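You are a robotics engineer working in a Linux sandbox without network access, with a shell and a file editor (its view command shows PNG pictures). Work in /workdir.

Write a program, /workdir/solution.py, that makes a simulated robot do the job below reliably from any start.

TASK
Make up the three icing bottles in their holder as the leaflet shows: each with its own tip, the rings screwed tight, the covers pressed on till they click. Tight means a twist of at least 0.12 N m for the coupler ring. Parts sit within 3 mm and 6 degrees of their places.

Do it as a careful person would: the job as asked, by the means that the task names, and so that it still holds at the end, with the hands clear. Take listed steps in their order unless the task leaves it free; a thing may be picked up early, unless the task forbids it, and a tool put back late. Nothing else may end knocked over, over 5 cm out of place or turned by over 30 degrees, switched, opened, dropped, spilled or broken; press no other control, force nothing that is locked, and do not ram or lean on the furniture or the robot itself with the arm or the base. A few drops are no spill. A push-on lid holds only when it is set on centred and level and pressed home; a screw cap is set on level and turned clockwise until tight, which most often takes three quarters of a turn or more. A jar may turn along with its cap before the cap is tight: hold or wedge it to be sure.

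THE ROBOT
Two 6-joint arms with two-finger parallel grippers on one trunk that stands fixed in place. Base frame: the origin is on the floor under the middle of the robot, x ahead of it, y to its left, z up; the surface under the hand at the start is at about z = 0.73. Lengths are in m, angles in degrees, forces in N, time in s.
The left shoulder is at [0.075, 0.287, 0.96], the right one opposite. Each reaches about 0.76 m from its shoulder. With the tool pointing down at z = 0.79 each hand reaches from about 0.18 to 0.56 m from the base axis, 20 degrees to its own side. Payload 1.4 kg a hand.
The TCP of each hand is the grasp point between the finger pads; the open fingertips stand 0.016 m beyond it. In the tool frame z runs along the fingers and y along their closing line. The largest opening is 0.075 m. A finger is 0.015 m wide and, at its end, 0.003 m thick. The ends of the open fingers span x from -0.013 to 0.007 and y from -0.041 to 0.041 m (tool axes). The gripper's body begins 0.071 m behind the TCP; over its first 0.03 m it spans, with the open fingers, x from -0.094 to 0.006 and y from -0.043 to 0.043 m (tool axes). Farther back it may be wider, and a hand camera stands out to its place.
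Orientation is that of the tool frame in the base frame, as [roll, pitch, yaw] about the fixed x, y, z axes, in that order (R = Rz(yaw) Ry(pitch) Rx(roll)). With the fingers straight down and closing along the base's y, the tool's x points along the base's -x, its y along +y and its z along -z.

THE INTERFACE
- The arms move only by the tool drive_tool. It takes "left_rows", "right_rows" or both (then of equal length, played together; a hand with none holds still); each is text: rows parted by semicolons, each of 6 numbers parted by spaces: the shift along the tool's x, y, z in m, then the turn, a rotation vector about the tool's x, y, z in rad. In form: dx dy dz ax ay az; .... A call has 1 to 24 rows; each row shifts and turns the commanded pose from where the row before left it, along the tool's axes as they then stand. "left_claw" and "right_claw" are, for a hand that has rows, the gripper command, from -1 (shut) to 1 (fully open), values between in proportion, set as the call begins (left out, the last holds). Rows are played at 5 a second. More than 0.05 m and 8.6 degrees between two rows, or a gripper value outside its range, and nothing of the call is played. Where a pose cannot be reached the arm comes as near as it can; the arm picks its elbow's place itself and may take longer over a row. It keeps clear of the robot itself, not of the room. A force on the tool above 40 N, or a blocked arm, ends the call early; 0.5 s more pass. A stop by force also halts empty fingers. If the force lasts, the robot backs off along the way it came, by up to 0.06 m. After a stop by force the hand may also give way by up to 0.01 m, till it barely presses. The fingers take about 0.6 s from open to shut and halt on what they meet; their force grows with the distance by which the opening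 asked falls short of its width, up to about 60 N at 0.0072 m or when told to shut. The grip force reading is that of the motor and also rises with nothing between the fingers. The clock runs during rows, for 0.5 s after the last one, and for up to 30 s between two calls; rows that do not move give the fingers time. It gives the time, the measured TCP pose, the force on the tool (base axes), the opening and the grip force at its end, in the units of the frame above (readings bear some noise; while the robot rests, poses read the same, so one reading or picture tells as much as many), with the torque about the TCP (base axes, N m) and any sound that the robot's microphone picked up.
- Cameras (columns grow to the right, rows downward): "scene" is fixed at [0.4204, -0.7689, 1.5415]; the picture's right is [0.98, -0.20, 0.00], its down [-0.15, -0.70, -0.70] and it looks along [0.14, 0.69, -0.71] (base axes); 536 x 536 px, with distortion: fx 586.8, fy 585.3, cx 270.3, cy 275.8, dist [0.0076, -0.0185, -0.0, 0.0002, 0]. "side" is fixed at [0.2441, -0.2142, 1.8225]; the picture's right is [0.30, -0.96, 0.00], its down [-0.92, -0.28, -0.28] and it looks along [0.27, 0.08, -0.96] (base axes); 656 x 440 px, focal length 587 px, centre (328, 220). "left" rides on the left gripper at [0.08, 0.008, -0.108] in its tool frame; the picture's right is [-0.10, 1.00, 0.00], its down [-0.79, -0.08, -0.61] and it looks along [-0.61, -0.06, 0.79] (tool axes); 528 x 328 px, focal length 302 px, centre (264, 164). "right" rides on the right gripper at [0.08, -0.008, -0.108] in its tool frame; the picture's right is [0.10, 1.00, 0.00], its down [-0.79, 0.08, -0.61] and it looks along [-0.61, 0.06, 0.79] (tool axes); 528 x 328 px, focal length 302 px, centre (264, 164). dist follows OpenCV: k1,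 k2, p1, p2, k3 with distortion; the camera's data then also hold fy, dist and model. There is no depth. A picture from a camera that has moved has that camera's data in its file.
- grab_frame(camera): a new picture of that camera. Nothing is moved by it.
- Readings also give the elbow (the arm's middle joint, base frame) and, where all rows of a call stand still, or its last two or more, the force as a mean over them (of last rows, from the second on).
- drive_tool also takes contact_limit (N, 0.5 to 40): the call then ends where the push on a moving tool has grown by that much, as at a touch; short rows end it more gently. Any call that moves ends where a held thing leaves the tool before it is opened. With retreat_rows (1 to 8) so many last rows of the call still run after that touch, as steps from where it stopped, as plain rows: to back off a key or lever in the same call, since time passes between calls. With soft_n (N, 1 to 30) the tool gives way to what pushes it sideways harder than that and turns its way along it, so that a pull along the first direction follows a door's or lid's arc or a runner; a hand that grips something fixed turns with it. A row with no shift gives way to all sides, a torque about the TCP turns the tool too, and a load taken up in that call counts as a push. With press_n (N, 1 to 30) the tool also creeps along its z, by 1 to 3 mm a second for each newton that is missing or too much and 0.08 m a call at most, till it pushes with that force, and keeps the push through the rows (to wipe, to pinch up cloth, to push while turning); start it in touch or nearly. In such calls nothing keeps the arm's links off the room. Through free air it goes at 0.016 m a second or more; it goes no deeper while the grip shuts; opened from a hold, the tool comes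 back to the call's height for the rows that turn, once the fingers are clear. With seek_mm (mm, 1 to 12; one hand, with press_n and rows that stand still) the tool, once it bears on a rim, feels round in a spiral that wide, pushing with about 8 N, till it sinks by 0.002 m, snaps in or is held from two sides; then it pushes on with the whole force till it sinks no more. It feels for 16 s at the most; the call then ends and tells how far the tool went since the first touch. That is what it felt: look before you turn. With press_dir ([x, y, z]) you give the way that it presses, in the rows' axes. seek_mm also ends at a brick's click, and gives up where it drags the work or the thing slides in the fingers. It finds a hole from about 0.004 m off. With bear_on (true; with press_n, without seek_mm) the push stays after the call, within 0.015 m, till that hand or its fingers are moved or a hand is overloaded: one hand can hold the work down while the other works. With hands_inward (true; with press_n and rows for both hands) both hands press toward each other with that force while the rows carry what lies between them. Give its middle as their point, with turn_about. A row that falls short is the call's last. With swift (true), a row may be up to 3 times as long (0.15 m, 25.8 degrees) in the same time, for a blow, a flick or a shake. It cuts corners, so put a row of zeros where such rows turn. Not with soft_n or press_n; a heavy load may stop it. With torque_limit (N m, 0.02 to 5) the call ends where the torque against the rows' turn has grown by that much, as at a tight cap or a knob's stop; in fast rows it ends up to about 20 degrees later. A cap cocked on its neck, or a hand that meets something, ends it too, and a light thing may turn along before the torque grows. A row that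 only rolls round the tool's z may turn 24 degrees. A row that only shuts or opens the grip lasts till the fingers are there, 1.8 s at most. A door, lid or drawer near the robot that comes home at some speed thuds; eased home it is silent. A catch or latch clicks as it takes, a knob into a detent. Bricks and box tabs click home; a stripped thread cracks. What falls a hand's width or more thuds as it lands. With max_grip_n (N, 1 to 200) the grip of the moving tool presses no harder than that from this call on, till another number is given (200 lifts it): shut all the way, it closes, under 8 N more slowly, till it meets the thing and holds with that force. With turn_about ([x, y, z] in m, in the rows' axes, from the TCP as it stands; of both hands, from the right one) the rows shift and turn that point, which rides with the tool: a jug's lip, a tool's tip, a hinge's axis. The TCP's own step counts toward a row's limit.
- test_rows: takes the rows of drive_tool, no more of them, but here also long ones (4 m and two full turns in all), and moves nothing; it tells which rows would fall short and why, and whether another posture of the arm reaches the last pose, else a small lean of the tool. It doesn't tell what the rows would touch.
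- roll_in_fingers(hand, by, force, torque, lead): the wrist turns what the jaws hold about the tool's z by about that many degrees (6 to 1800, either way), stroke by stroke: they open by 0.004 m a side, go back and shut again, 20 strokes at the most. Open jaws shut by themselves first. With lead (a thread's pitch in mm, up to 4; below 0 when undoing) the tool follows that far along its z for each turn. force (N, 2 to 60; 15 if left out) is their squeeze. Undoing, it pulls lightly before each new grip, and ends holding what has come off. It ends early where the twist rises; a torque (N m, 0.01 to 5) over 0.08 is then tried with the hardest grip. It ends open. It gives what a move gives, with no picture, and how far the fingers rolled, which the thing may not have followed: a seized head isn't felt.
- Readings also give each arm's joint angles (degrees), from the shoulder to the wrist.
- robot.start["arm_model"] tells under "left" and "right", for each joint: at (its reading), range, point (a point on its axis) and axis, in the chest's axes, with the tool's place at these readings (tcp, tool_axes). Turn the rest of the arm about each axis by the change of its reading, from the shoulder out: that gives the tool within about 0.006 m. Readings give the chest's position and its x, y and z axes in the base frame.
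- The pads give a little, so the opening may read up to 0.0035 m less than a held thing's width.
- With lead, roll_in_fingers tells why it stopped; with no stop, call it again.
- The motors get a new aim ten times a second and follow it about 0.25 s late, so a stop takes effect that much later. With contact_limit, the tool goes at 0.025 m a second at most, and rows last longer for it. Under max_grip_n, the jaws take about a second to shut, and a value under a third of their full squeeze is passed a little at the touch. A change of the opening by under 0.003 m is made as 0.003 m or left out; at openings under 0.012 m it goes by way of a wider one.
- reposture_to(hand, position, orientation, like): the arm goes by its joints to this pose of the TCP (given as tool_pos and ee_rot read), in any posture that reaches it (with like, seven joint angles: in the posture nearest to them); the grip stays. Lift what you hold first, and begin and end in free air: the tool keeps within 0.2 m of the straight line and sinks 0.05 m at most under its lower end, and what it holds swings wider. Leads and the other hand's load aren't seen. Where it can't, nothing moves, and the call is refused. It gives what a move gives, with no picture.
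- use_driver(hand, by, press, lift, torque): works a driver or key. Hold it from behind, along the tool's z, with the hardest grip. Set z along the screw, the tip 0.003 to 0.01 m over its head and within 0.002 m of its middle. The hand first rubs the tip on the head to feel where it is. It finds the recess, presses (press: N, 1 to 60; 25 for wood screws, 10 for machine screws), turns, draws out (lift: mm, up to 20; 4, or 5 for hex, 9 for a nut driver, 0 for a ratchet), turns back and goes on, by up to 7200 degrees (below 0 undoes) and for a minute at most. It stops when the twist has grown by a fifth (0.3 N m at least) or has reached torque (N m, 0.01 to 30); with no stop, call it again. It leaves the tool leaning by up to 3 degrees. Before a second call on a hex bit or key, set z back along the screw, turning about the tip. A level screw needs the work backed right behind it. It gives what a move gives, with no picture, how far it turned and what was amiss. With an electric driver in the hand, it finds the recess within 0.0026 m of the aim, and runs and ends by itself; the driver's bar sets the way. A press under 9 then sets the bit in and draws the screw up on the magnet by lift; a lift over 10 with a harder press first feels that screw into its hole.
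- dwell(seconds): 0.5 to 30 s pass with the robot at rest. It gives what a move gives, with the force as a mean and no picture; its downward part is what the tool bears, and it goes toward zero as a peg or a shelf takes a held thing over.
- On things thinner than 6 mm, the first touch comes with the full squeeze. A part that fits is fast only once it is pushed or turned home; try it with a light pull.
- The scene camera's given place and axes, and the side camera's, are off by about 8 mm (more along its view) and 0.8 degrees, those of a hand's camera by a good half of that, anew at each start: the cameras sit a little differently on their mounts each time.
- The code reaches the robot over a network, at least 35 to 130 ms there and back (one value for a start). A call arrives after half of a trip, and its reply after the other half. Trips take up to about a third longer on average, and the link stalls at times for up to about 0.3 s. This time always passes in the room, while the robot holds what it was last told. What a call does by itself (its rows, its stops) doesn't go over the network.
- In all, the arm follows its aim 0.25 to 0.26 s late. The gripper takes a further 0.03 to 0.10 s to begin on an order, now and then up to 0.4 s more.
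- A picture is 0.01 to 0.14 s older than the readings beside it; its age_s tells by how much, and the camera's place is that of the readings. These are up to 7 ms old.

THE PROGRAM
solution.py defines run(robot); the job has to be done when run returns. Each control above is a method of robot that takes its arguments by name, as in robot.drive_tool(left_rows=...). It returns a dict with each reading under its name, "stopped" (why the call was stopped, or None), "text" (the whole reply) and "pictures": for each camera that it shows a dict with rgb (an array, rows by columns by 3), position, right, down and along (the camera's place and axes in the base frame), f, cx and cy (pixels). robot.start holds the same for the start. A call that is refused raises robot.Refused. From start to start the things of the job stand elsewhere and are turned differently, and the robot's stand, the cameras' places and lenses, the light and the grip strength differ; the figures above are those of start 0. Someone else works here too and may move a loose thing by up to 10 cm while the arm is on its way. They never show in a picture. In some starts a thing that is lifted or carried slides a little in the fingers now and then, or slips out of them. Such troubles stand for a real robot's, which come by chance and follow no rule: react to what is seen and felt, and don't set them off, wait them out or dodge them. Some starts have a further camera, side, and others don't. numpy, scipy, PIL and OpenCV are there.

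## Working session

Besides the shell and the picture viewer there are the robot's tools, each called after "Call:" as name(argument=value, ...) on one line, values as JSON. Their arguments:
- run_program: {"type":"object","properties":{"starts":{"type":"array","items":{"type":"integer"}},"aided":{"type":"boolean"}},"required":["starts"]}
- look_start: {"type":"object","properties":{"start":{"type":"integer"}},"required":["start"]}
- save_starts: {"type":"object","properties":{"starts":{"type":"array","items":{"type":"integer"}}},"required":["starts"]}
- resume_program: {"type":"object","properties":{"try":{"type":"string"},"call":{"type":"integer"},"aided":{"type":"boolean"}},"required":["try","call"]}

Start 0 reads:
clock: 0.0
left_tool_pos: [0.2567, 0.0914, 1.0032]
left_ee_rot: [-179.9, -0.3, 179.8]
left_ft_force: [-0.1, -0.5, -0.2]
left_moment: [0.04, -0.01, 0.01]
left_width: 0.0751
left_finger_force: 0.1
left_joint angles: [40.8, 10.5, 0.0, 87.9, 81.8, 89.8, 40.6]
left_elbow: [0.112, 0.2549, 1.2201]
right_tool_pos: [0.2437, -0.4841, 1.0154]
right_ee_rot: [-179.4, 0.0, 179.8]
right_ft_force: [0.2, 0.1, 0.3]
right_moment: [0.05, -0.02, 0.01]
right_width: 0.0751
right_finger_force: 0.1
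right_joint angles: [-38.6, 4.6, 0.0, 91.7, 83.3, 90.5, -38.5]
right_elbow: [0.0918, -0.3259, 1.2231]
chest position: [-0.0001, 0.0002, 0.9598]
chest axes: [[1.0, -0.0004, 0.0], [0.0004, 1.0, 0.0], [0.0, 0.0, 1.0]]
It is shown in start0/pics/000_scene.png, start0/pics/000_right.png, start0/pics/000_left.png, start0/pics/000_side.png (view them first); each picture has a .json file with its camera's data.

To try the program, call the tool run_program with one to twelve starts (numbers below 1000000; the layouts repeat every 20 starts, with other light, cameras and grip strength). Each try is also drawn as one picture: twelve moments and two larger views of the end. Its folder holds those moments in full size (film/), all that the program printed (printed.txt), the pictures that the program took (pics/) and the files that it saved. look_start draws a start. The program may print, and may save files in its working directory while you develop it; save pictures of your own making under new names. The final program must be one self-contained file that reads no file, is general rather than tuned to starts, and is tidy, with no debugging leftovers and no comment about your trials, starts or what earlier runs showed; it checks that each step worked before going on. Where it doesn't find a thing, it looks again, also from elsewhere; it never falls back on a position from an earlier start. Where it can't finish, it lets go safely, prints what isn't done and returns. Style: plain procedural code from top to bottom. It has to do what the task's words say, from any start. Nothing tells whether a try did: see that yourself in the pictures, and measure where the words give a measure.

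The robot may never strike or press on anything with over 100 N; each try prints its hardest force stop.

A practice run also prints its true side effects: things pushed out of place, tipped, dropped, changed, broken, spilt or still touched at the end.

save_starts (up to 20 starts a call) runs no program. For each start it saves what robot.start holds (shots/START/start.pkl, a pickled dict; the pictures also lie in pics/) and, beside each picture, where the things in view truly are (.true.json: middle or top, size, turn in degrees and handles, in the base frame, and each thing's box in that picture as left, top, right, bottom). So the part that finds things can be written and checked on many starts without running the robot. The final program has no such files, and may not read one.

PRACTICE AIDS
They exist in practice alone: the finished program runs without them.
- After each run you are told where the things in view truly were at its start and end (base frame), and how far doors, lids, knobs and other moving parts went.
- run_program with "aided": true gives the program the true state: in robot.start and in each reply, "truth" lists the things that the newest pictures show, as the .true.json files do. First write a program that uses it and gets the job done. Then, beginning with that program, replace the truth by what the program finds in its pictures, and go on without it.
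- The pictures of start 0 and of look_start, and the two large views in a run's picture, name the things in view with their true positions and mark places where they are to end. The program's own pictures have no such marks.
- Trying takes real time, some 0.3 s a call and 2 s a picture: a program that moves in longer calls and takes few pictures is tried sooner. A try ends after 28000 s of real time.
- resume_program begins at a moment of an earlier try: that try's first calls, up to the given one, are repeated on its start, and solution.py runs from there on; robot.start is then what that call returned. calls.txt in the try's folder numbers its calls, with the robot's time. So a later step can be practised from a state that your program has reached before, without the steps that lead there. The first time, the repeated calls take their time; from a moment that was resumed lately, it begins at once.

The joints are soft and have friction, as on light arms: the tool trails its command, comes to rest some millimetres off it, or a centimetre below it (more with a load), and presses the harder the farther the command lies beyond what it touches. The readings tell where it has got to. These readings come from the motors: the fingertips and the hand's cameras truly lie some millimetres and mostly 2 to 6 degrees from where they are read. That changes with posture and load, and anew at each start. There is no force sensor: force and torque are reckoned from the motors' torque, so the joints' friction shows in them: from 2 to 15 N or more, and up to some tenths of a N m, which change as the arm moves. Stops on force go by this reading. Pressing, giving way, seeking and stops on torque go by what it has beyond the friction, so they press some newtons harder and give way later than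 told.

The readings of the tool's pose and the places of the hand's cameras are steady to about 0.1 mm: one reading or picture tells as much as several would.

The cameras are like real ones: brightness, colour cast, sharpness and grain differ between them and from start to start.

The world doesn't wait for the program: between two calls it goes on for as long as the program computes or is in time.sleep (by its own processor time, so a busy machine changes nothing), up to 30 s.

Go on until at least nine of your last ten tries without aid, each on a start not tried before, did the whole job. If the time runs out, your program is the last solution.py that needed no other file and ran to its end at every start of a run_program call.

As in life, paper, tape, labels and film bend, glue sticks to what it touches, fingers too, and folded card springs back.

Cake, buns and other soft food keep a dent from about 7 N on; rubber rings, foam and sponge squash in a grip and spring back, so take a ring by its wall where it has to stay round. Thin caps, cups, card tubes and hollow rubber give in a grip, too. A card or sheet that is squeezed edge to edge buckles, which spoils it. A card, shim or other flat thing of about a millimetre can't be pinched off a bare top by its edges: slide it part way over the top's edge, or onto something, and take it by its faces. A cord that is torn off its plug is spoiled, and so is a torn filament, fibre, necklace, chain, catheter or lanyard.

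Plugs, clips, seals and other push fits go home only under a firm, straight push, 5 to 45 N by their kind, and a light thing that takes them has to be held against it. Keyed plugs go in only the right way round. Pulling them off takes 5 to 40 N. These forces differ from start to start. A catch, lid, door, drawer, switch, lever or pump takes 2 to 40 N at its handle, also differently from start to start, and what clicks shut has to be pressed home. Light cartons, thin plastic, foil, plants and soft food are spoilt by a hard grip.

```bash
cd /workdir; ls -laR . | head -60; cat start0/pics/*.json; nproc; free -g; python3 -c "import cv2, scipy, numpy; print(cv2.__version__, scipy.__version__, numpy.__version__)"
```

```text
.:
total 16
drwxr-xr-x  4 agent agent 4096 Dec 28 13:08 .
drwxr-xr-x 22 root  root  4096 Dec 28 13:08 ..
drwxr-xr-x  2 agent agent 4096 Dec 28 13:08 pics
drwxr-xr-x  3 agent agent 4096 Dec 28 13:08 start0

./pics:
total 8
drwxr-xr-x 2 agent agent 4096 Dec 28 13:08 .
drwxr-xr-x 4 agent agent 4096 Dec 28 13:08 ..

./start0:
total 12
drwxr-xr-x 3 agent agent 4096 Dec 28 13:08 .
drwxr-xr-x 4 agent agent 4096 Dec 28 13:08 ..
drwxr-xr-x 2 agent agent 4096 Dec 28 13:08 pics

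./start0/pics:
total 1312
drwxr-xr-x 2 agent agent   4096 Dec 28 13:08 .
drwxr-xr-x 3 agent agent   4096 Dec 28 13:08 ..
-rw-r--r-- 1 agent agent    198 Jan  1  1970 000_left.json
-rw-r--r-- 1 agent agent 209045 Jan  1  1970 000_left.png
-rw-r--r-- 1 agent agent    200 Jan  1  1970 000_right.json
-rw-r--r-- 1 agent agent 230377 Jan  1  1970 000_right.png
-rw-r--r-- 1 agent agent    274 Jan  1  1970 000_scene.json
-rw-r--r-- 1 agent agent 419505 Jan  1  1970 000_scene.png
-rw-r--r-- 1 agent agent    198 Jan  1  1970 000_side.json
-rw-r--r-- 1 agent agent 447470 Jan  1  1970 000_side.png
{"position": [0.1777, 0.0997, 1.1116], "right": [0.0999, 0.995, -0.0038], "down": [0.7894, -0.0769, 0.609], "along": [0.6056, -0.0638, -0.7931], "f": 301.9, "cx": 264.0, "cy": 164.0, "age_s": 0.034}{"position": [0.1632, -0.4911, 1.1231], "right": [-0.0951, 0.9954, -0.0129], "down": [0.7864, 0.0831, 0.6121], "along": [0.6104, 0.0481, -0.7907], "f": 301.9, "cx": 264.0, "cy": 164.0, "age_s": 0.036}{"position": [0.4204, -0.7689, 1.5415], "right": [0.979, -0.2038, 0.0], "down": [-0.1452, -0.6973, -0.7019], "along": [0.1431, 0.6872, -0.7123], "f": 586.8, "cx": 270.3, "cy": 275.8, "fy": 585.3, "dist": [0.0076, -0.0185, -0.0, 0.0002, 0], "model": "radial", "age_s": 0.041}{"position": [0.2441, -0.2142, 1.8225], "right": [0.2956, -0.9553, 0.0], "down": [-0.9168, -0.2837, -0.281], "along": [0.2684, 0.0831, -0.9597], "f": 586.6, "cx": 328.0, "cy": 220.0, "age_s": 0.032}2
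               total        used        free      shared  buff/cache   available
Mem:               3           0           3           0           0           3
Swap:              0           0           0
4.12.0 1.16.1 2.3.5
```

View /workdir/start0/pics/000_scene.png

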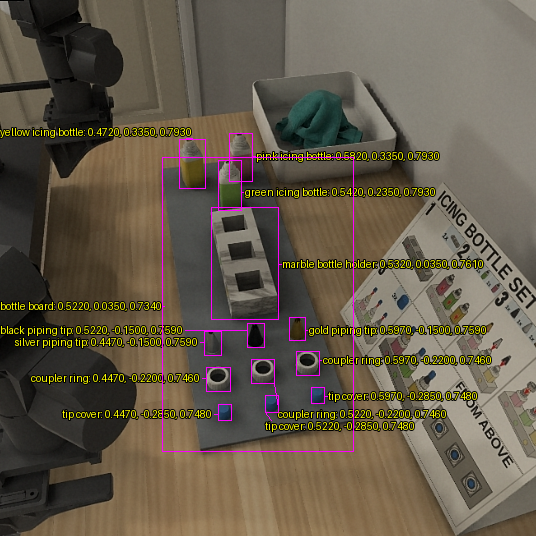

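View /workdir/start0/pics/000_right.png

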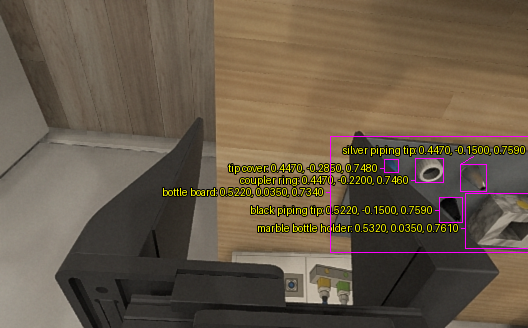

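View /workdir/start0/pics/000_left.png

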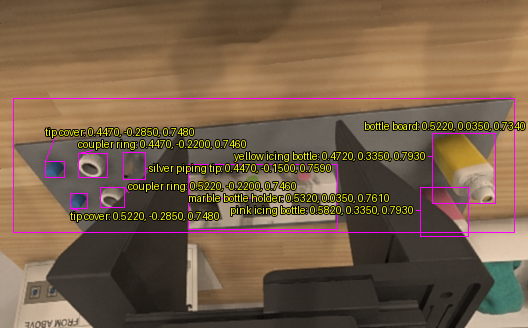

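View /workdir/start0/pics/000_side.png

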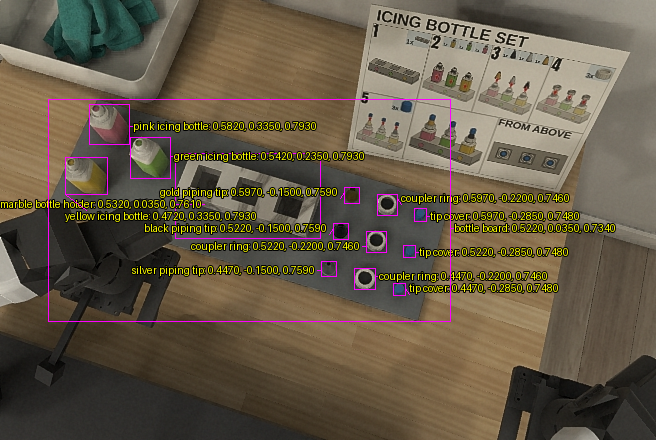

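Call:
save_starts(starts=[0,1,2,3,4,5,6,7,8,9,10,11,12,13,14,15,16,17,18,19])

```text
shots/0: start.pkl, pics/000_scene.true.json, pics/000_right.true.json, pics/000_left.true.json, pics/000_side.true.json
shots/1: start.pkl, pics/000_scene.true.json, pics/000_right.true.json, pics/000_left.true.json, pics/000_side.true.json
shots/2: start.pkl, pics/000_scene.true.json, pics/000_right.true.json, pics/000_left.true.json, pics/000_side.true.json
shots/3: start.pkl, pics/000_scene.true.json, pics/000_right.true.json, pics/000_left.true.json, pics/000_side.true.json
shots/4: start.pkl, pics/000_scene.true.json, pics/000_right.true.json, pics/000_left.true.json, pics/000_side.true.json
shots/5: start.pkl, pics/000_scene.true.json, pics/000_right.true.json, pics/000_left.true.json, pics/000_side.true.json
shots/6: start.pkl, pics/000_scene.true.json, pics/000_right.true.json, pics/000_left.true.json, pics/000_side.true.json
shots/7: start.pkl, pics/000_scene.true.json, pics/000_right.true.json, pics/000_left.true.json, pics/000_side.true.json
shots/8: start.pkl, pics/000_scene.true.json, pics/000_right.true.json, pics/000_left.true.json, pics/000_side.true.json
shots/9: start.pkl, pics/000_scene.true.json, pics/000_right.true.json, pics/000_left.true.json, pics/000_side.true.json
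shots/10: start.pkl, pics/000_scene.true.json, pics/000_right.true.json, pics/000_left.true.json, pics/000_side.true.json
shots/11: start.pkl, pics/000_scene.true.json, pics/000_right.true.json, pics/000_left.true.json, pics/000_side.true.json
shots/12: start.pkl, pics/000_scene.true.json, pics/000_right.true.json, pics/000_left.true.json, pics/000_side.true.json
shots/13: start.pkl, pics/000_scene.true.json, pics/000_right.true.json, pics/000_left.true.json, pics/000_side.true.json
shots/14: start.pkl, pics/000_scene.true.json, pics/000_right.true.json, pics/000_left.true.json, pics/000_side.true.json
shots/15: start.pkl, pics/000_scene.true.json, pics/000_right.true.json, pics/000_left.true.json, pics/000_side.true.json
shots/16: start.pkl, pics/000_scene.true.json, pics/000_right.true.json, pics/000_left.true.json, pics/000_side.true.json
shots/17: start.pkl, pics/000_scene.true.json, pics/000_right.true.json, pics/000_left.true.json, pics/000_side.true.json
shots/18: start.pkl, pics/000_scene.true.json, pics/000_right.true.json, pics/000_left.true.json, pics/000_side.true.json
shots/19: start.pkl, pics/000_scene.true.json, pics/000_right.true.json, pics/000_left.true.json, pics/000_side.true.json
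```

```bash
cd /workdir; ls shots/0 shots/0/pics; cat shots/0/pics/000_scene.true.json; echo; python3 -c "
import pickle
d=pickle.load(open('shots/0/start.pkl','rb'))
for k,v in d.items():
    if k=='pictures':
        for c,p in v.items(): print(c,{a:(b if a!='rgb' else b.shape) for a,b in p.items()})
    else: print(k,':',v)
"
```

```text
shots/0:
pics
start.pkl

shots/0/pics:
000_left.json
000_left.png
000_left.true.json
000_right.json
000_right.png
000_right.true.json
000_scene.json
000_scene.png
000_scene.true.json
000_side.json
000_side.png
000_side.true.json
{"time_s": 0.0, "things": [{"name": "marble bottle holder", "centre": [0.532, 0.035, 0.761], "size": [0.256, 0.084, 0.046], "yaw": -90.0, "tilt": 0, "foot_top_z": [0.738, 0.784], "box": [211, 207, 278, 319]}, {"name": "pink icing bottle", "centre": [0.582, 0.335, 0.793], "size": [0.044, 0.044, 0.111], "yaw": -84.0, "tilt": 0, "foot_top_z": [0.738, 0.849], "box": [229, 133, 252, 181]}, {"name": "gold piping tip", "centre": [0.597, -0.15, 0.759], "size": [0.028, 0.028, 0.042], "yaw": -90.0, "tilt": 0, "foot_top_z": [0.738, 0.78], "box": [289, 317, 305, 340]}, {"name": "green icing bottle", "centre": [0.542, 0.235, 0.793], "size": [0.044, 0.044, 0.111], "yaw": -99.0, "tilt": 0, "foot_top_z": [0.738, 0.849], "box": [218, 160, 241, 210]}, {"name": "silver piping tip", "centre": [0.447, -0.15, 0.759], "size": [0.028, 0.028, 0.042], "yaw": -90.0, "tilt": 0, "foot_top_z": [0.738, 0.78], "box": [204, 331, 221, 355]}, {"name": "yellow icing bottle", "centre": [0.472, 0.335, 0.793], "size": [0.044, 0.044, 0.111], "yaw": -76.0, "tilt": 0, "foot_top_z": [0.738, 0.849], "box": [179, 139, 205, 188]}, {"name": "black piping tip", "centre": [0.522, -0.15, 0.759], "size": [0.028, 0.028, 0.042], "yaw": -90.0, "tilt": 0, "foot_top_z":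 [0.738, 0.78], "box": [247, 323, 264, 347]}, {"name": "coupler ring", "centre": [0.447, -0.22, 0.746], "size": [0.037, 0.036, 0.016], "yaw": 180.0, "tilt": 0, "foot_top_z": [0.738, 0.754], "box": [206, 367, 230, 391]}, {"name": "tip cover", "centre": [0.447, -0.285, 0.748], "size": [0.021, 0.021, 0.02], "yaw": 180.0, "tilt": 0, "foot_top_z": [0.738, 0.758], "box": [218, 404, 231, 420]}, {"name": "coupler ring", "centre": [0.522, -0.22, 0.746], "size": [0.037, 0.036, 0.016], "yaw": 180.0, "tilt": 0, "foot_top_z": [0.738, 0.754], "box": [251, 359, 274, 383]}, {"name": "tip cover", "centre": [0.522, -0.285, 0.748], "size": [0.021, 0.021, 0.02], "yaw": 180.0, "tilt": 0, "foot_top_z": [0.738, 0.758], "box": [265, 395, 278, 412]}, {"name": "coupler ring", "centre": [0.597, -0.22, 0.746], "size": [0.037, 0.036, 0.016], "yaw": 180.0, "tilt": 0, "foot_top_z": [0.738, 0.754], "box": [296, 351, 319, 375]}, {"name": "tip cover", "centre": [0.597, -0.285, 0.748], "size": [0.021, 0.021, 0.02], "yaw": 180.0, "tilt": 0, "foot_top_z": [0.738, 0.758], "box": [311, 387, 324, 403]}, {"name": "bottle board", "centre": [0.522, 0.035, 0.734], "size": [0.74, 0.24, 0.008], "yaw": -90.0, "tilt": 0, "foot_top_z": [0.73, 0.738], "box": [162, 157, 353, 451]}]}
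stopped : None
text : clock: 0.0
left_tool_pos: [0.2567, 0.0914, 1.0032]
left_ee_rot: [-179.9, -0.3, 179.8]
left_ft_force: [-0.1, -0.5, -0.2]
left_moment: [0.04, -0.01, 0.01]
left_width: 0.0751
left_finger_force: 0.1
left_joint angles: [40.8, 10.5, 0.0, 87.9, 81.8, 89.8, 40.6]
left_elbow: [0.112, 0.2549, 1.2201]
right_tool_pos: [0.2437, -0.4841, 1.0154]
right_ee_rot: [-179.4, 0.0, 179.8]
right_ft_force: [0.2, 0.1, 0.3]
right_moment: [0.05, -0.02, 0.01]
right_width: 0.0751
right_finger_force: 0.1
right_joint angles: [-38.6, 4.6, 0.0, 91.7, 83.3, 90.5, -38.5]
right_elbow: [0.0918, -0.3259, 1.2231]
chest position: [-0.0001, 0.0002, 0.9598]
chest axes: [[1.0, -0.0004, 0.0], [0.0004, 1.0, 0.0], [0.0, 0.0, 1.0]]
clock : 0.0
left_tool_pos : [0.2567, 0.0914, 1.0032]
left_ee_rot : [-179.9, -0.3, 179.8]
left_ft_force : [-0.1, -0.5, -0.2]
left_moment : [0.04, -0.01, 0.01]
left_width : 0.0751
left_finger_force : 0.1
left_joint angles : [40.8, 10.5, 0.0, 87.9, 81.8, 89.8, 40.6]
left_elbow : [0.112, 0.2549, 1.2201]
right_tool_pos : [0.2437, -0.4841, 1.0154]
right_ee_rot : [-179.4, 0.0, 179.8]
right_ft_force : [0.2, 0.1, 0.3]
right_moment : [0.05, -0.02, 0.01]
right_width : 0.0751
right_finger_force : 0.1
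right_joint angles : [-38.6, 4.6, 0.0, 91.7, 83.3, 90.5, -38.5]
right_elbow : [0.0918, -0.3259, 1.2231]
chest position : [-0.0001, 0.0002, 0.9598]
chest axes : [[1.0, -0.0004, 0.0], [0.0004, 1.0, 0.0], [0.0, 0.0, 1.0]]
scene {'position': array([ 0.4204, -0.7689,  1.5415]), 'right': array([ 0.979 , -0.2038,  0.    ]), 'down': array([-0.1452, -0.6973, -0.7019]), 'along': array([ 0.1431,  0.6872, -0.7123]), 'f': 586.8, 'cx': 270.3, 'cy': 275.8, 'fy': 585.3, 'dist': array([ 0.0076, -0.0185, -0.    ,  0.0002,  0.    ]), 'model': 'radial', 'age_s': 0.041, 'rgb': (536, 536, 3)}
right {'position': array([ 0.1632, -0.4911,  1.1231]), 'right': array([-0.0951,  0.9954, -0.0129]), 'down': array([0.7864, 0.0831, 0.6121]), 'along': array([ 0.6104,  0.0481, -0.7907]), 'f': 301.9, 'cx': 264.0, 'cy': 164.0, 'age_s': 0.036, 'rgb': (328, 528, 3)}
left {'position': array([0.1777, 0.0997, 1.1116]), 'right': array([ 0.0999,  0.995 , -0.0038]), 'down': array([ 0.7894, -0.0769,  0.609 ]), 'along': array([ 0.6056, -0.0638, -0.7931]), 'f': 301.9, 'cx': 264.0, 'cy': 164.0, 'age_s': 0.034, 'rgb': (328, 528, 3)}
side {'position': array([ 0.2441, -0.2142,  1.8225]), 'right': array([ 0.2956, -0.9553,  0.    ]), 'down': array([-0.9168, -0.2837, -0.281 ]), 'along': array([ 0.2684,  0.0831, -0.9597]), 'f': 586.6, 'cx': 328.0, 'cy': 220.0, 'age_s': 0.032, 'rgb': (440, 656, 3)}
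arm_model : {'left': {'at': [40.8, 10.49, 0.0, 87.85, 81.81, 89.78, 40.64], 'range': [[-148.0, 173.0], [-88.0, 118.0], [0.0, 0.0], [2.0, 175.0], [-88.0, 88.0], [2.0, 178.0], [-118.0, 118.0]], 'point': [[0.06, 0.3, -0.0409], [0.0751, 0.2869, 0.0], [0.0751, 0.2869, 0.0], [0.1115, 0.2555, 0.2596], [0.3016, 0.0914, 0.2834], [0.3314, 0.0657, 0.2093], [0.3013, 0.0915, 0.1741]], 'axis': [[0.0, 0.0, -1.0], [0.6535, 0.757, 0.0], [0.0, 0.0, 0.0], [0.6535, 0.757, 0.0], [0.6535, 0.757, 0.0], [0.757, -0.6535, -0.0026], [0.0045, 0.0012, 1.0]], 'slides': [False, False, False, False, False, False, False], 'tcp': [0.2567, 0.0915, 0.0433], 'tool_axes': [[-1.0, 0.0029, 0.0045], [0.0029, 1.0, -0.0013], [-0.0045, -0.0012, -1.0]]}, 'right': {'at': [-38.65, 4.59, 0.0, 91.73, 83.27, 90.45, -38.48], 'range': [[-148.0, 173.0], [-88.0, 118.0], [0.0, 0.0], [2.0, 175.0], [-88.0, 88.0], [2.0, 178.0], [-118.0, 118.0]], 'point': [[0.06, -0.3, -0.0409], [0.0756, -0.3125, 0.0], [0.0756, -0.3125, 0.0], [0.0921, -0.3257, 0.2632], [0.2875, -0.4819, 0.2958], [0.3187, -0.5069, 0.2221], [0.2879, -0.4826, 0.1865]], 'axis': [[0.0, 0.0, 1.0], [0.6245, 0.781, 0.0], [0.0, 0.0, 0.0], [0.6245, 0.781, 0.0], [0.6245, 0.781, 0.0], [-0.781, 0.6245, -0.0071], [0.0007, -0.0106, -0.9999]], 'slides': [False, False, False, False, False, False, False], 'tcp': [0.244, -0.4839, 0.0555], 'tool_axes': [[-1.0, 0.0029, -0.0007], [0.0029, 0.9999, -0.0106], [0.0007, -0.0106, -0.9999]]}}
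```

```bash
cd /workdir; mkdir -p w; python3 -c "
import pickle, numpy as np, cv2
ims=[];sd=[]
for s in range(20):
    d=pickle.load(open(f'shots/{s}/start.pkl','rb'))
    P=d['pictures']
    print(s,{c:p['rgb'].shape for c,p in P.items()}, np.round(P['scene']['position'],2), round(P['scene']['f']), round(P['left']['f']), d['left_tool_pos'], d['right_tool_pos'])
    im=cv2.resize(P['scene']['rgb'],(536,536)).copy(); cv2.putText(im,str(s),(5,25),0,1,(255,0,0),2); ims.append(im)
for k in range(0,20,6):
    g=ims[k:k+6]
    while len(g)<6: g.append(np.zeros_like(ims[0]))
    cv2.imwrite(f'w/scene{k}.png',np.vstack([np.hstack(g[:3]),np.hstack(g[3:])])[:,:,::-1])
"
```

```text
0 {'scene': (536, 536, 3), 'right': (328, 528, 3), 'left': (328, 528, 3), 'side': (440, 656, 3)} [ 0.42 -0.77  1.54] 587 302 [0.2567, 0.0914, 1.0032] [0.2437, -0.4841, 1.0154]
1 {'scene': (536, 536, 3), 'right': (328, 528, 3), 'left': (328, 528, 3), 'side': (440, 656, 3)} [ 0.44 -0.8   1.5 ] 630 302 [0.3094, 0.1238, 0.9708] [0.2446, -0.4864, 0.97]
2 {'scene': (536, 536, 3), 'right': (328, 528, 3), 'left': (328, 528, 3), 'side': (440, 656, 3)} [ 0.28 -0.95  1.09] 730 302 [0.3197, 0.1012, 0.9709] [0.2437, -0.4838, 0.97]
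3 {'scene': (536, 536, 3), 'right': (328, 528, 3), 'left': (328, 528, 3), 'side': (440, 656, 3)} [0.27 0.64 1.5 ] 596 302 [0.2682, 0.0515, 0.9713] [0.243, -0.4837, 0.969]
4 {'scene': (536, 536, 3), 'right': (328, 528, 3), 'left': (328, 528, 3), 'side': (440, 656, 3)} [ 0.31 -0.63  1.65] 577 302 [0.3094, 0.1256, 1.005] [0.2434, -0.4843, 0.9695]
5 {'scene': (536, 536, 3), 'right': (328, 528, 3), 'left': (328, 528, 3), 'side': (440, 656, 3)} [ 0.28 -0.77  1.44] 552 302 [0.2684, 0.0571, 0.971] [0.3349, -0.209, 0.9703]
6 {'scene': (536, 536, 3), 'right': (328, 528, 3), 'left': (328, 528, 3), 'side': (440, 656, 3)} [0.44 0.69 1.58] 634 302 [0.2757, 0.4397, 1.0035] [0.2421, -0.4836, 0.9996]
7 {'scene': (536, 536, 3), 'right': (328, 528, 3), 'left': (328, 528, 3), 'side': (440, 656, 3)} [ 0.32 -0.64  1.57] 639 302 [0.2676, 0.0538, 0.9708] [0.3259, -0.2236, 0.9709]
8 {'scene': (536, 536, 3), 'right': (328, 528, 3), 'left': (328, 528, 3), 'side': (440, 656, 3)} [ 0.36 -0.6   1.67] 624 302 [0.3223, 0.0941, 0.9704] [0.2434, -0.4853, 1.0]
9 {'scene': (536, 536, 3), 'right': (328, 528, 3), 'left': (328, 528, 3), 'side': (440, 656, 3)} [ 0.28 -0.69  1.59] 609 302 [0.2653, 0.0711, 0.9708] [0.2448, -0.4858, 1.0008]
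10 {'scene': (536, 536, 3), 'right': (328, 528, 3), 'left': (328, 528, 3), 'side': (440, 656, 3)} [ 0.55 -0.71  1.48] 548 302 [0.3086, 0.1205, 0.9703] [0.3348, -0.2097, 0.9704]
11 {'scene': (536, 536, 3), 'right': (328, 528, 3), 'left': (328, 528, 3), 'side': (440, 656, 3)} [0.21 0.64 1.48] 638 302 [0.2622, 0.0722, 0.9969] [0.3512, -0.1894, 0.9696]
12 {'scene': (536, 536, 3), 'right': (328, 528, 3), 'left': (328, 528, 3), 'side': (440, 656, 3)} [ 0.25 -1.15  1.57] 730 302 [0.3187, 0.1062, 0.9707] [0.2429, -0.4842, 1.0118]
13 {'scene': (536, 536, 3), 'right': (328, 528, 3), 'left': (328, 528, 3), 'side': (440, 656, 3)} [ 0.37 -0.94  1.26] 730 302 [0.312, 0.1215, 0.9707] [0.2449, -0.4857, 1.0244]
14 {'scene': (536, 536, 3), 'right': (328, 528, 3), 'left': (328, 528, 3), 'side': (440, 656, 3)} [ 0.44 -0.86  1.37] 568 302 [0.2582, 0.0935, 1.0089] [0.3497, -0.2293, 0.9705]
15 {'scene': (536, 536, 3), 'right': (328, 528, 3), 'left': (328, 528, 3), 'side': (440, 656, 3)} [ 0.36 -0.81  1.48] 554 302 [0.2781, 0.4399, 1.0] [0.2424, -0.4843, 0.9689]
16 {'scene': (536, 536, 3), 'right': (328, 528, 3), 'left': (328, 528, 3), 'side': (440, 656, 3)} [ 0.37 -0.62  1.65] 590 302 [0.2529, 0.1002, 1.0228] [0.243, -0.4831, 0.9694]
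17 {'scene': (536, 536, 3), 'right': (328, 528, 3), 'left': (328, 528, 3), 'side': (440, 656, 3)} [0.06 1.08 2.08] 730 302 [0.2576, 0.0927, 0.9989] [0.2447, -0.4864, 0.9696]
18 {'scene': (536, 536, 3), 'right': (328, 528, 3), 'left': (328, 528, 3), 'side': (440, 656, 3)} [ 0.27 -0.91  1.21] 730 302 [0.2776, 0.4403, 0.9674] [0.2432, -0.4861, 0.9698]
19 {'scene': (536, 536, 3), 'right': (328, 528, 3), 'left': (328, 528, 3), 'side': (440, 656, 3)} [ 0.2  -0.87  1.08] 550 302 [0.3097, 0.125, 0.9711] [0.3489, -0.2425, 0.9706]
```

View /workdir/w/scene0.png

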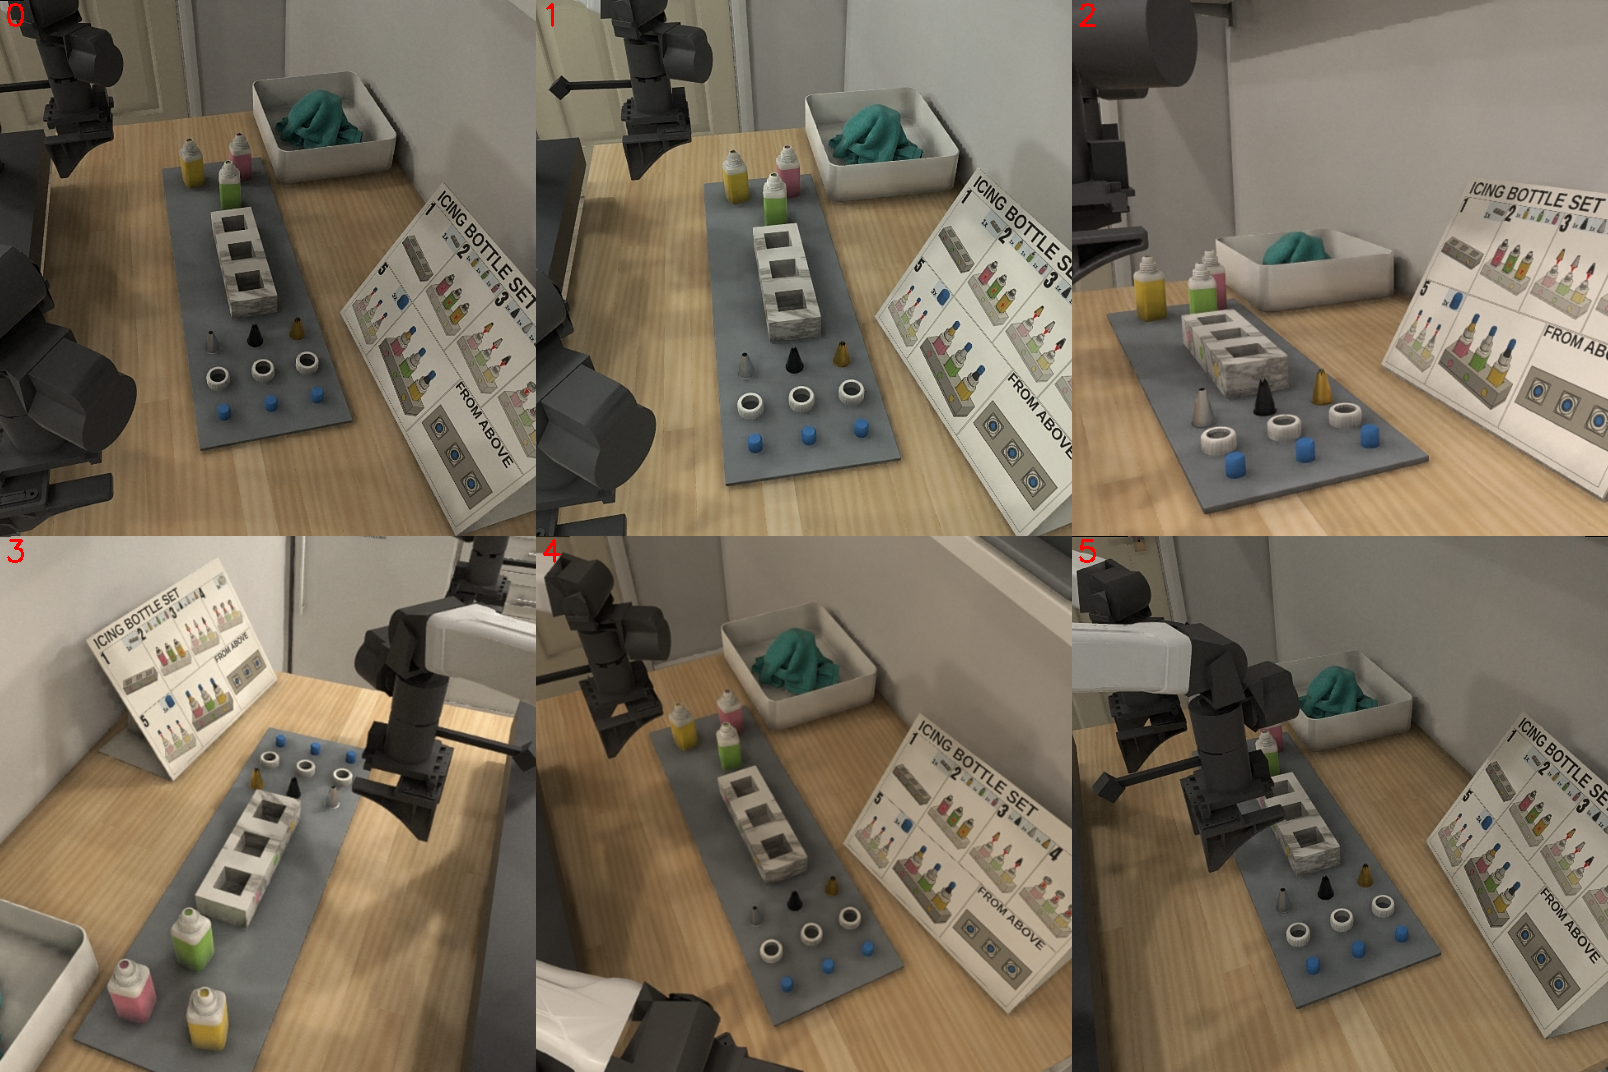

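View /workdir/w/scene6.png

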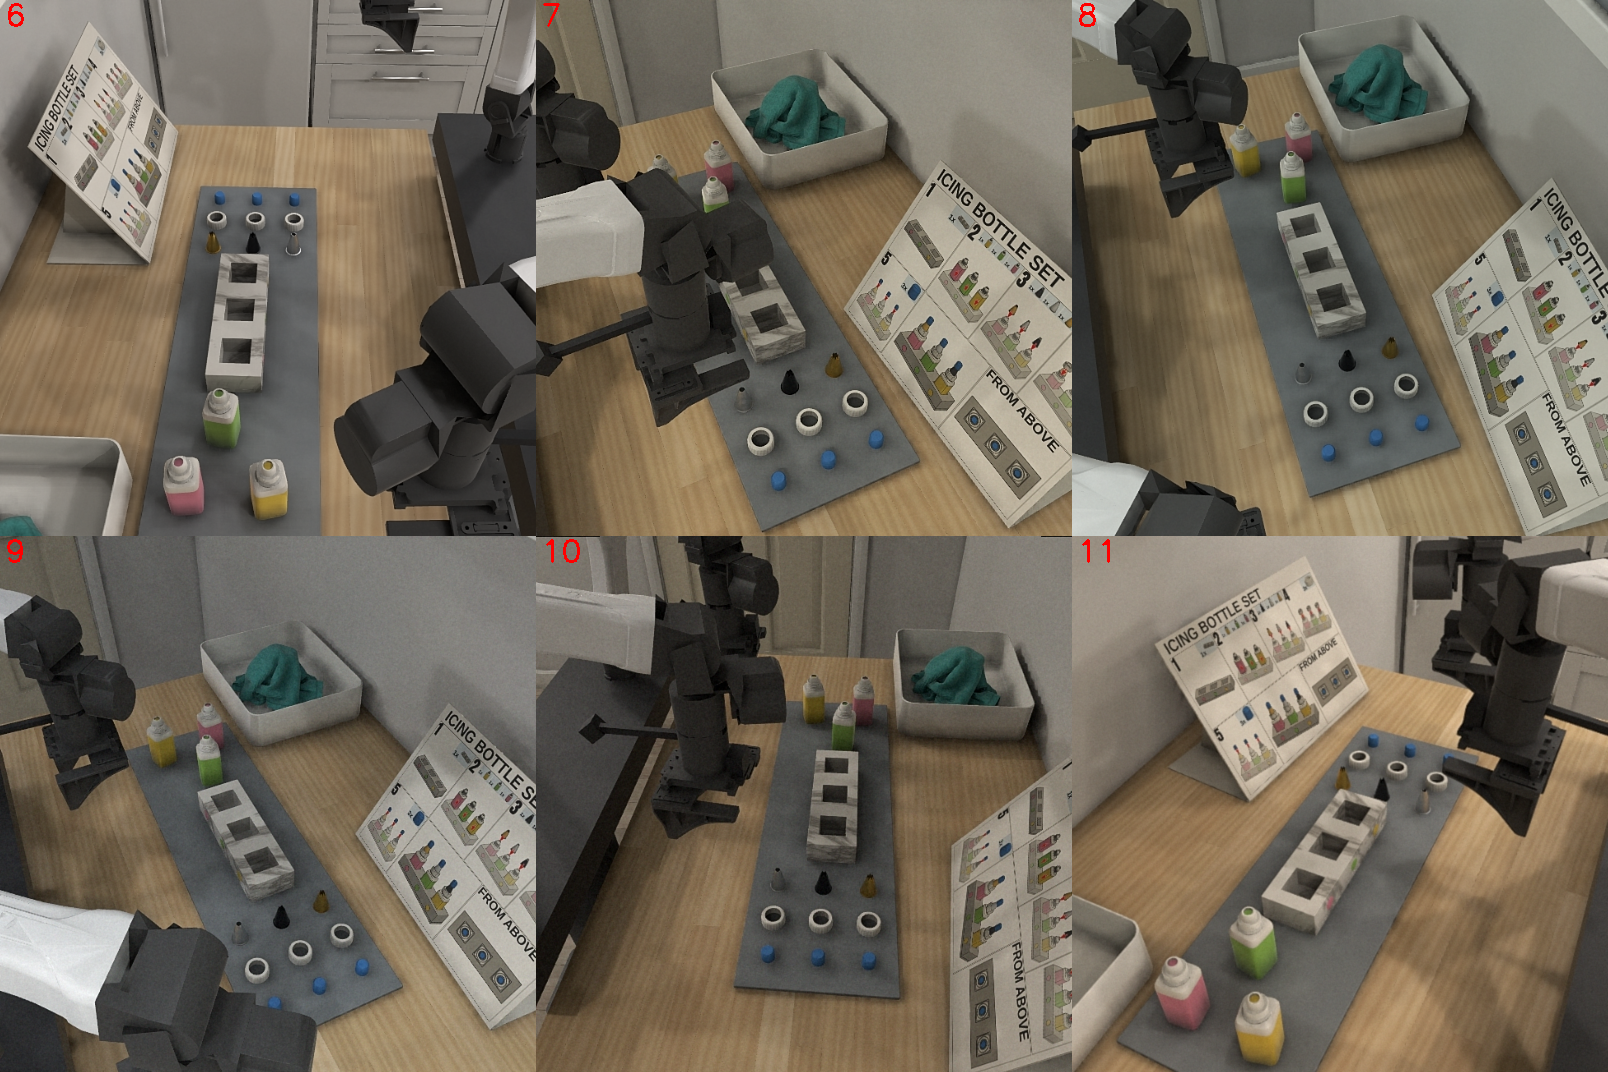

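View /workdir/w/scene12.png

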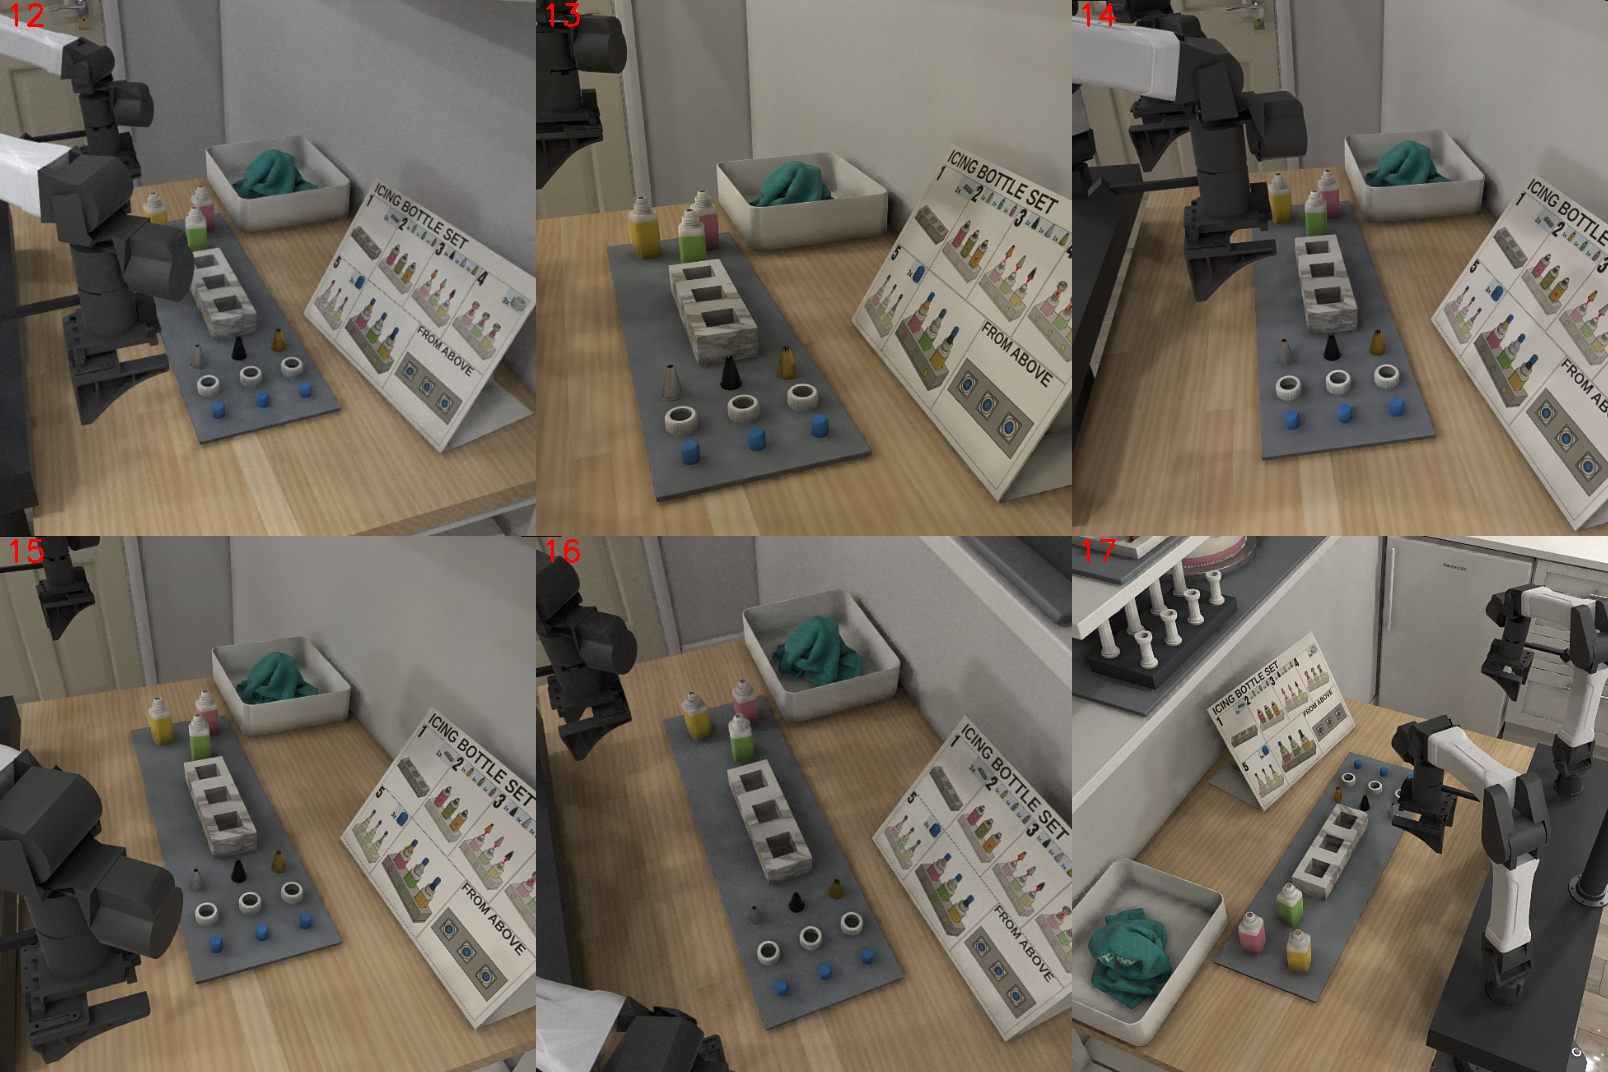

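```bash
cd /workdir; python3 -c "
import json,glob,numpy as np,pickle
for s in range(20):
    T={}
    for f in glob.glob(f'shots/{s}/pics/*.true.json'):
        for t in json.load(open(f))['things']:
            T[(t['name'],tuple(t['centre']))]=t
    b=[t for t in T.values() if t['name']=='bottle board'][0]
    a=np.radians(b['yaw']+90); R=np.array([[np.cos(a),np.sin(a)],[-np.sin(a),np.cos(a)]])
    print(s,'board',b['centre'],b['yaw'],b['size'])
    print('    ', '; '.join('%s %s %d'%(t['name'][:6],np.round(R@(np.array(t['centre'][:2])-b['centre'][:2])*1000).astype(int),t['yaw']-b['yaw']) for t in sorted(T.values(),key=lambda t:t['name']) if t is not b))
    d=pickle.load(open(f'shots/{s}/start.pkl','rb')); print('    ', np.round(d['pictures']['side']['position'],2), d['chest position'])
"
python3 -c "
import pickle, numpy as np, cv2
ims=[]
for s in [0,2,3,13]:
    d=pickle.load(open(f'shots/{s}/start.pkl','rb'))
    ims.append(d['pictures']['side']['rgb'])
cv2.imwrite('w/side.png',np.vstack([np.hstack(ims[:2]),np.hstack(ims[2:])])[:,:,::-1])
cv2.imwrite('w/leaf.png',cv2.resize(ims[0][0:200,340:640],None,fx=5,fy=5,interpolation=cv2.INTER_CUBIC)[:,:,::-1])
"
```

```text
0 board [0.522, 0.035, 0.734] -90.0 [0.74, 0.24, 0.008]
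     black  [   0 -185] 0; couple [ -75 -255] 270; couple [   0 -255] 270; couple [  75 -255] 270; gold p [  75 -185] 0; green  [ 20 200] -9; marble [10  0] 0; pink i [ 60 300] 6; silver [ -75 -185] 0; tip co [ -75 -320] 270; tip co [   0 -320] 270; tip co [  75 -320] 270; yellow [-50 300] 14
     [ 0.24 -0.21  1.82] [-0.0001, 0.0002, 0.9598]
1 board [0.522, 0.035, 0.734] -90.0 [0.74, 0.24, 0.008]
     black  [   0 -185] 0; couple [ -75 -255] 270; couple [   0 -255] 270; couple [  75 -255] 270; gold p [  75 -185] 0; green  [ 20 200] -9; marble [10  0] 0; pink i [ 60 300] 6; silver [ -75 -185] 0; tip co [ -75 -320] 270; tip co [   0 -320] 270; tip co [  75 -320] 270; yellow [-50 300] 14
     [ 0.32 -0.14  1.84] [0.0001, 0.0, 0.9601]
2 board [0.522, 0.035, 0.734] -90.0 [0.74, 0.24, 0.008]
     black  [   0 -185] 0; couple [ -75 -255] 270; couple [   0 -255] 270; couple [  75 -255] 270; gold p [  75 -185] 0; green  [ 20 200] -9; marble [10  0] 0; pink i [ 60 300] 6; silver [ -75 -185] 0; tip co [ -75 -320] 270; tip co [   0 -320] 270; tip co [  75 -320] 270; yellow [-50 300] 14
     [ 0.25 -0.13  1.82] [0.0001, 0.0002, 0.96]
3 board [0.522, 0.035, 0.734] -90.0 [0.74, 0.24, 0.008]
     black  [   0 -185] 0; couple [ -75 -255] 270; couple [   0 -255] 270; couple [  75 -255] 270; gold p [  75 -185] 0; green  [ 20 200] -9; marble [10  0] 0; pink i [ 60 300] 6; silver [ -75 -185] 0; tip co [ -75 -320] 270; tip co [   0 -320] 270; tip co [  75 -320] 270; yellow [-50 300] 14
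     [ 0.57 -0.01  1.85] [-0.0001, 0.0001, 0.9601]
4 board [0.522, 0.035, 0.734] -90.0 [0.74, 0.24, 0.008]
     black  [   0 -185] 0; couple [ -75 -255] 270; couple [   0 -255] 270; couple [  75 -255] 270; gold p [  75 -185] 0; green  [ 20 200] -9; marble [10  0] 0; pink i [ 60 300] 6; silver [ -75 -185] 0; tip co [ -75 -320] 270; tip co [   0 -320] 270; tip co [  75 -320] 270; yellow [-50 300] 14
     [0.   0.07 2.11] [0.0001, -0.0, 0.9601]
5 board [0.522, 0.035, 0.734] -90.0 [0.74, 0.24, 0.008]
     black  [   0 -185] 0; couple [ -75 -255] 270; couple [   0 -255] 270; couple [  75 -255] 270; gold p [  75 -185] 0; green  [ 20 200] -9; marble [10  0] 0; pink i [ 60 300] 6; silver [ -75 -185] 0; tip co [ -75 -320] 270; tip co [   0 -320] 270; tip co [  75 -320] 270; yellow [-50 300] 14
     [0.24 0.14 1.78] [0.0001, 0.0001, 0.9601]Traceback (most recent call last):
  File "<string>", line 8, in <module>
    b=[t for t in T.values() if t['name']=='bottle board'][0]
      ~~~~~~~~~~~~~~~~~~~~~~~~~~~~~~~~~~~~~~~~~~~~~~~~~~~~^^^
IndexError: list index out of range
```

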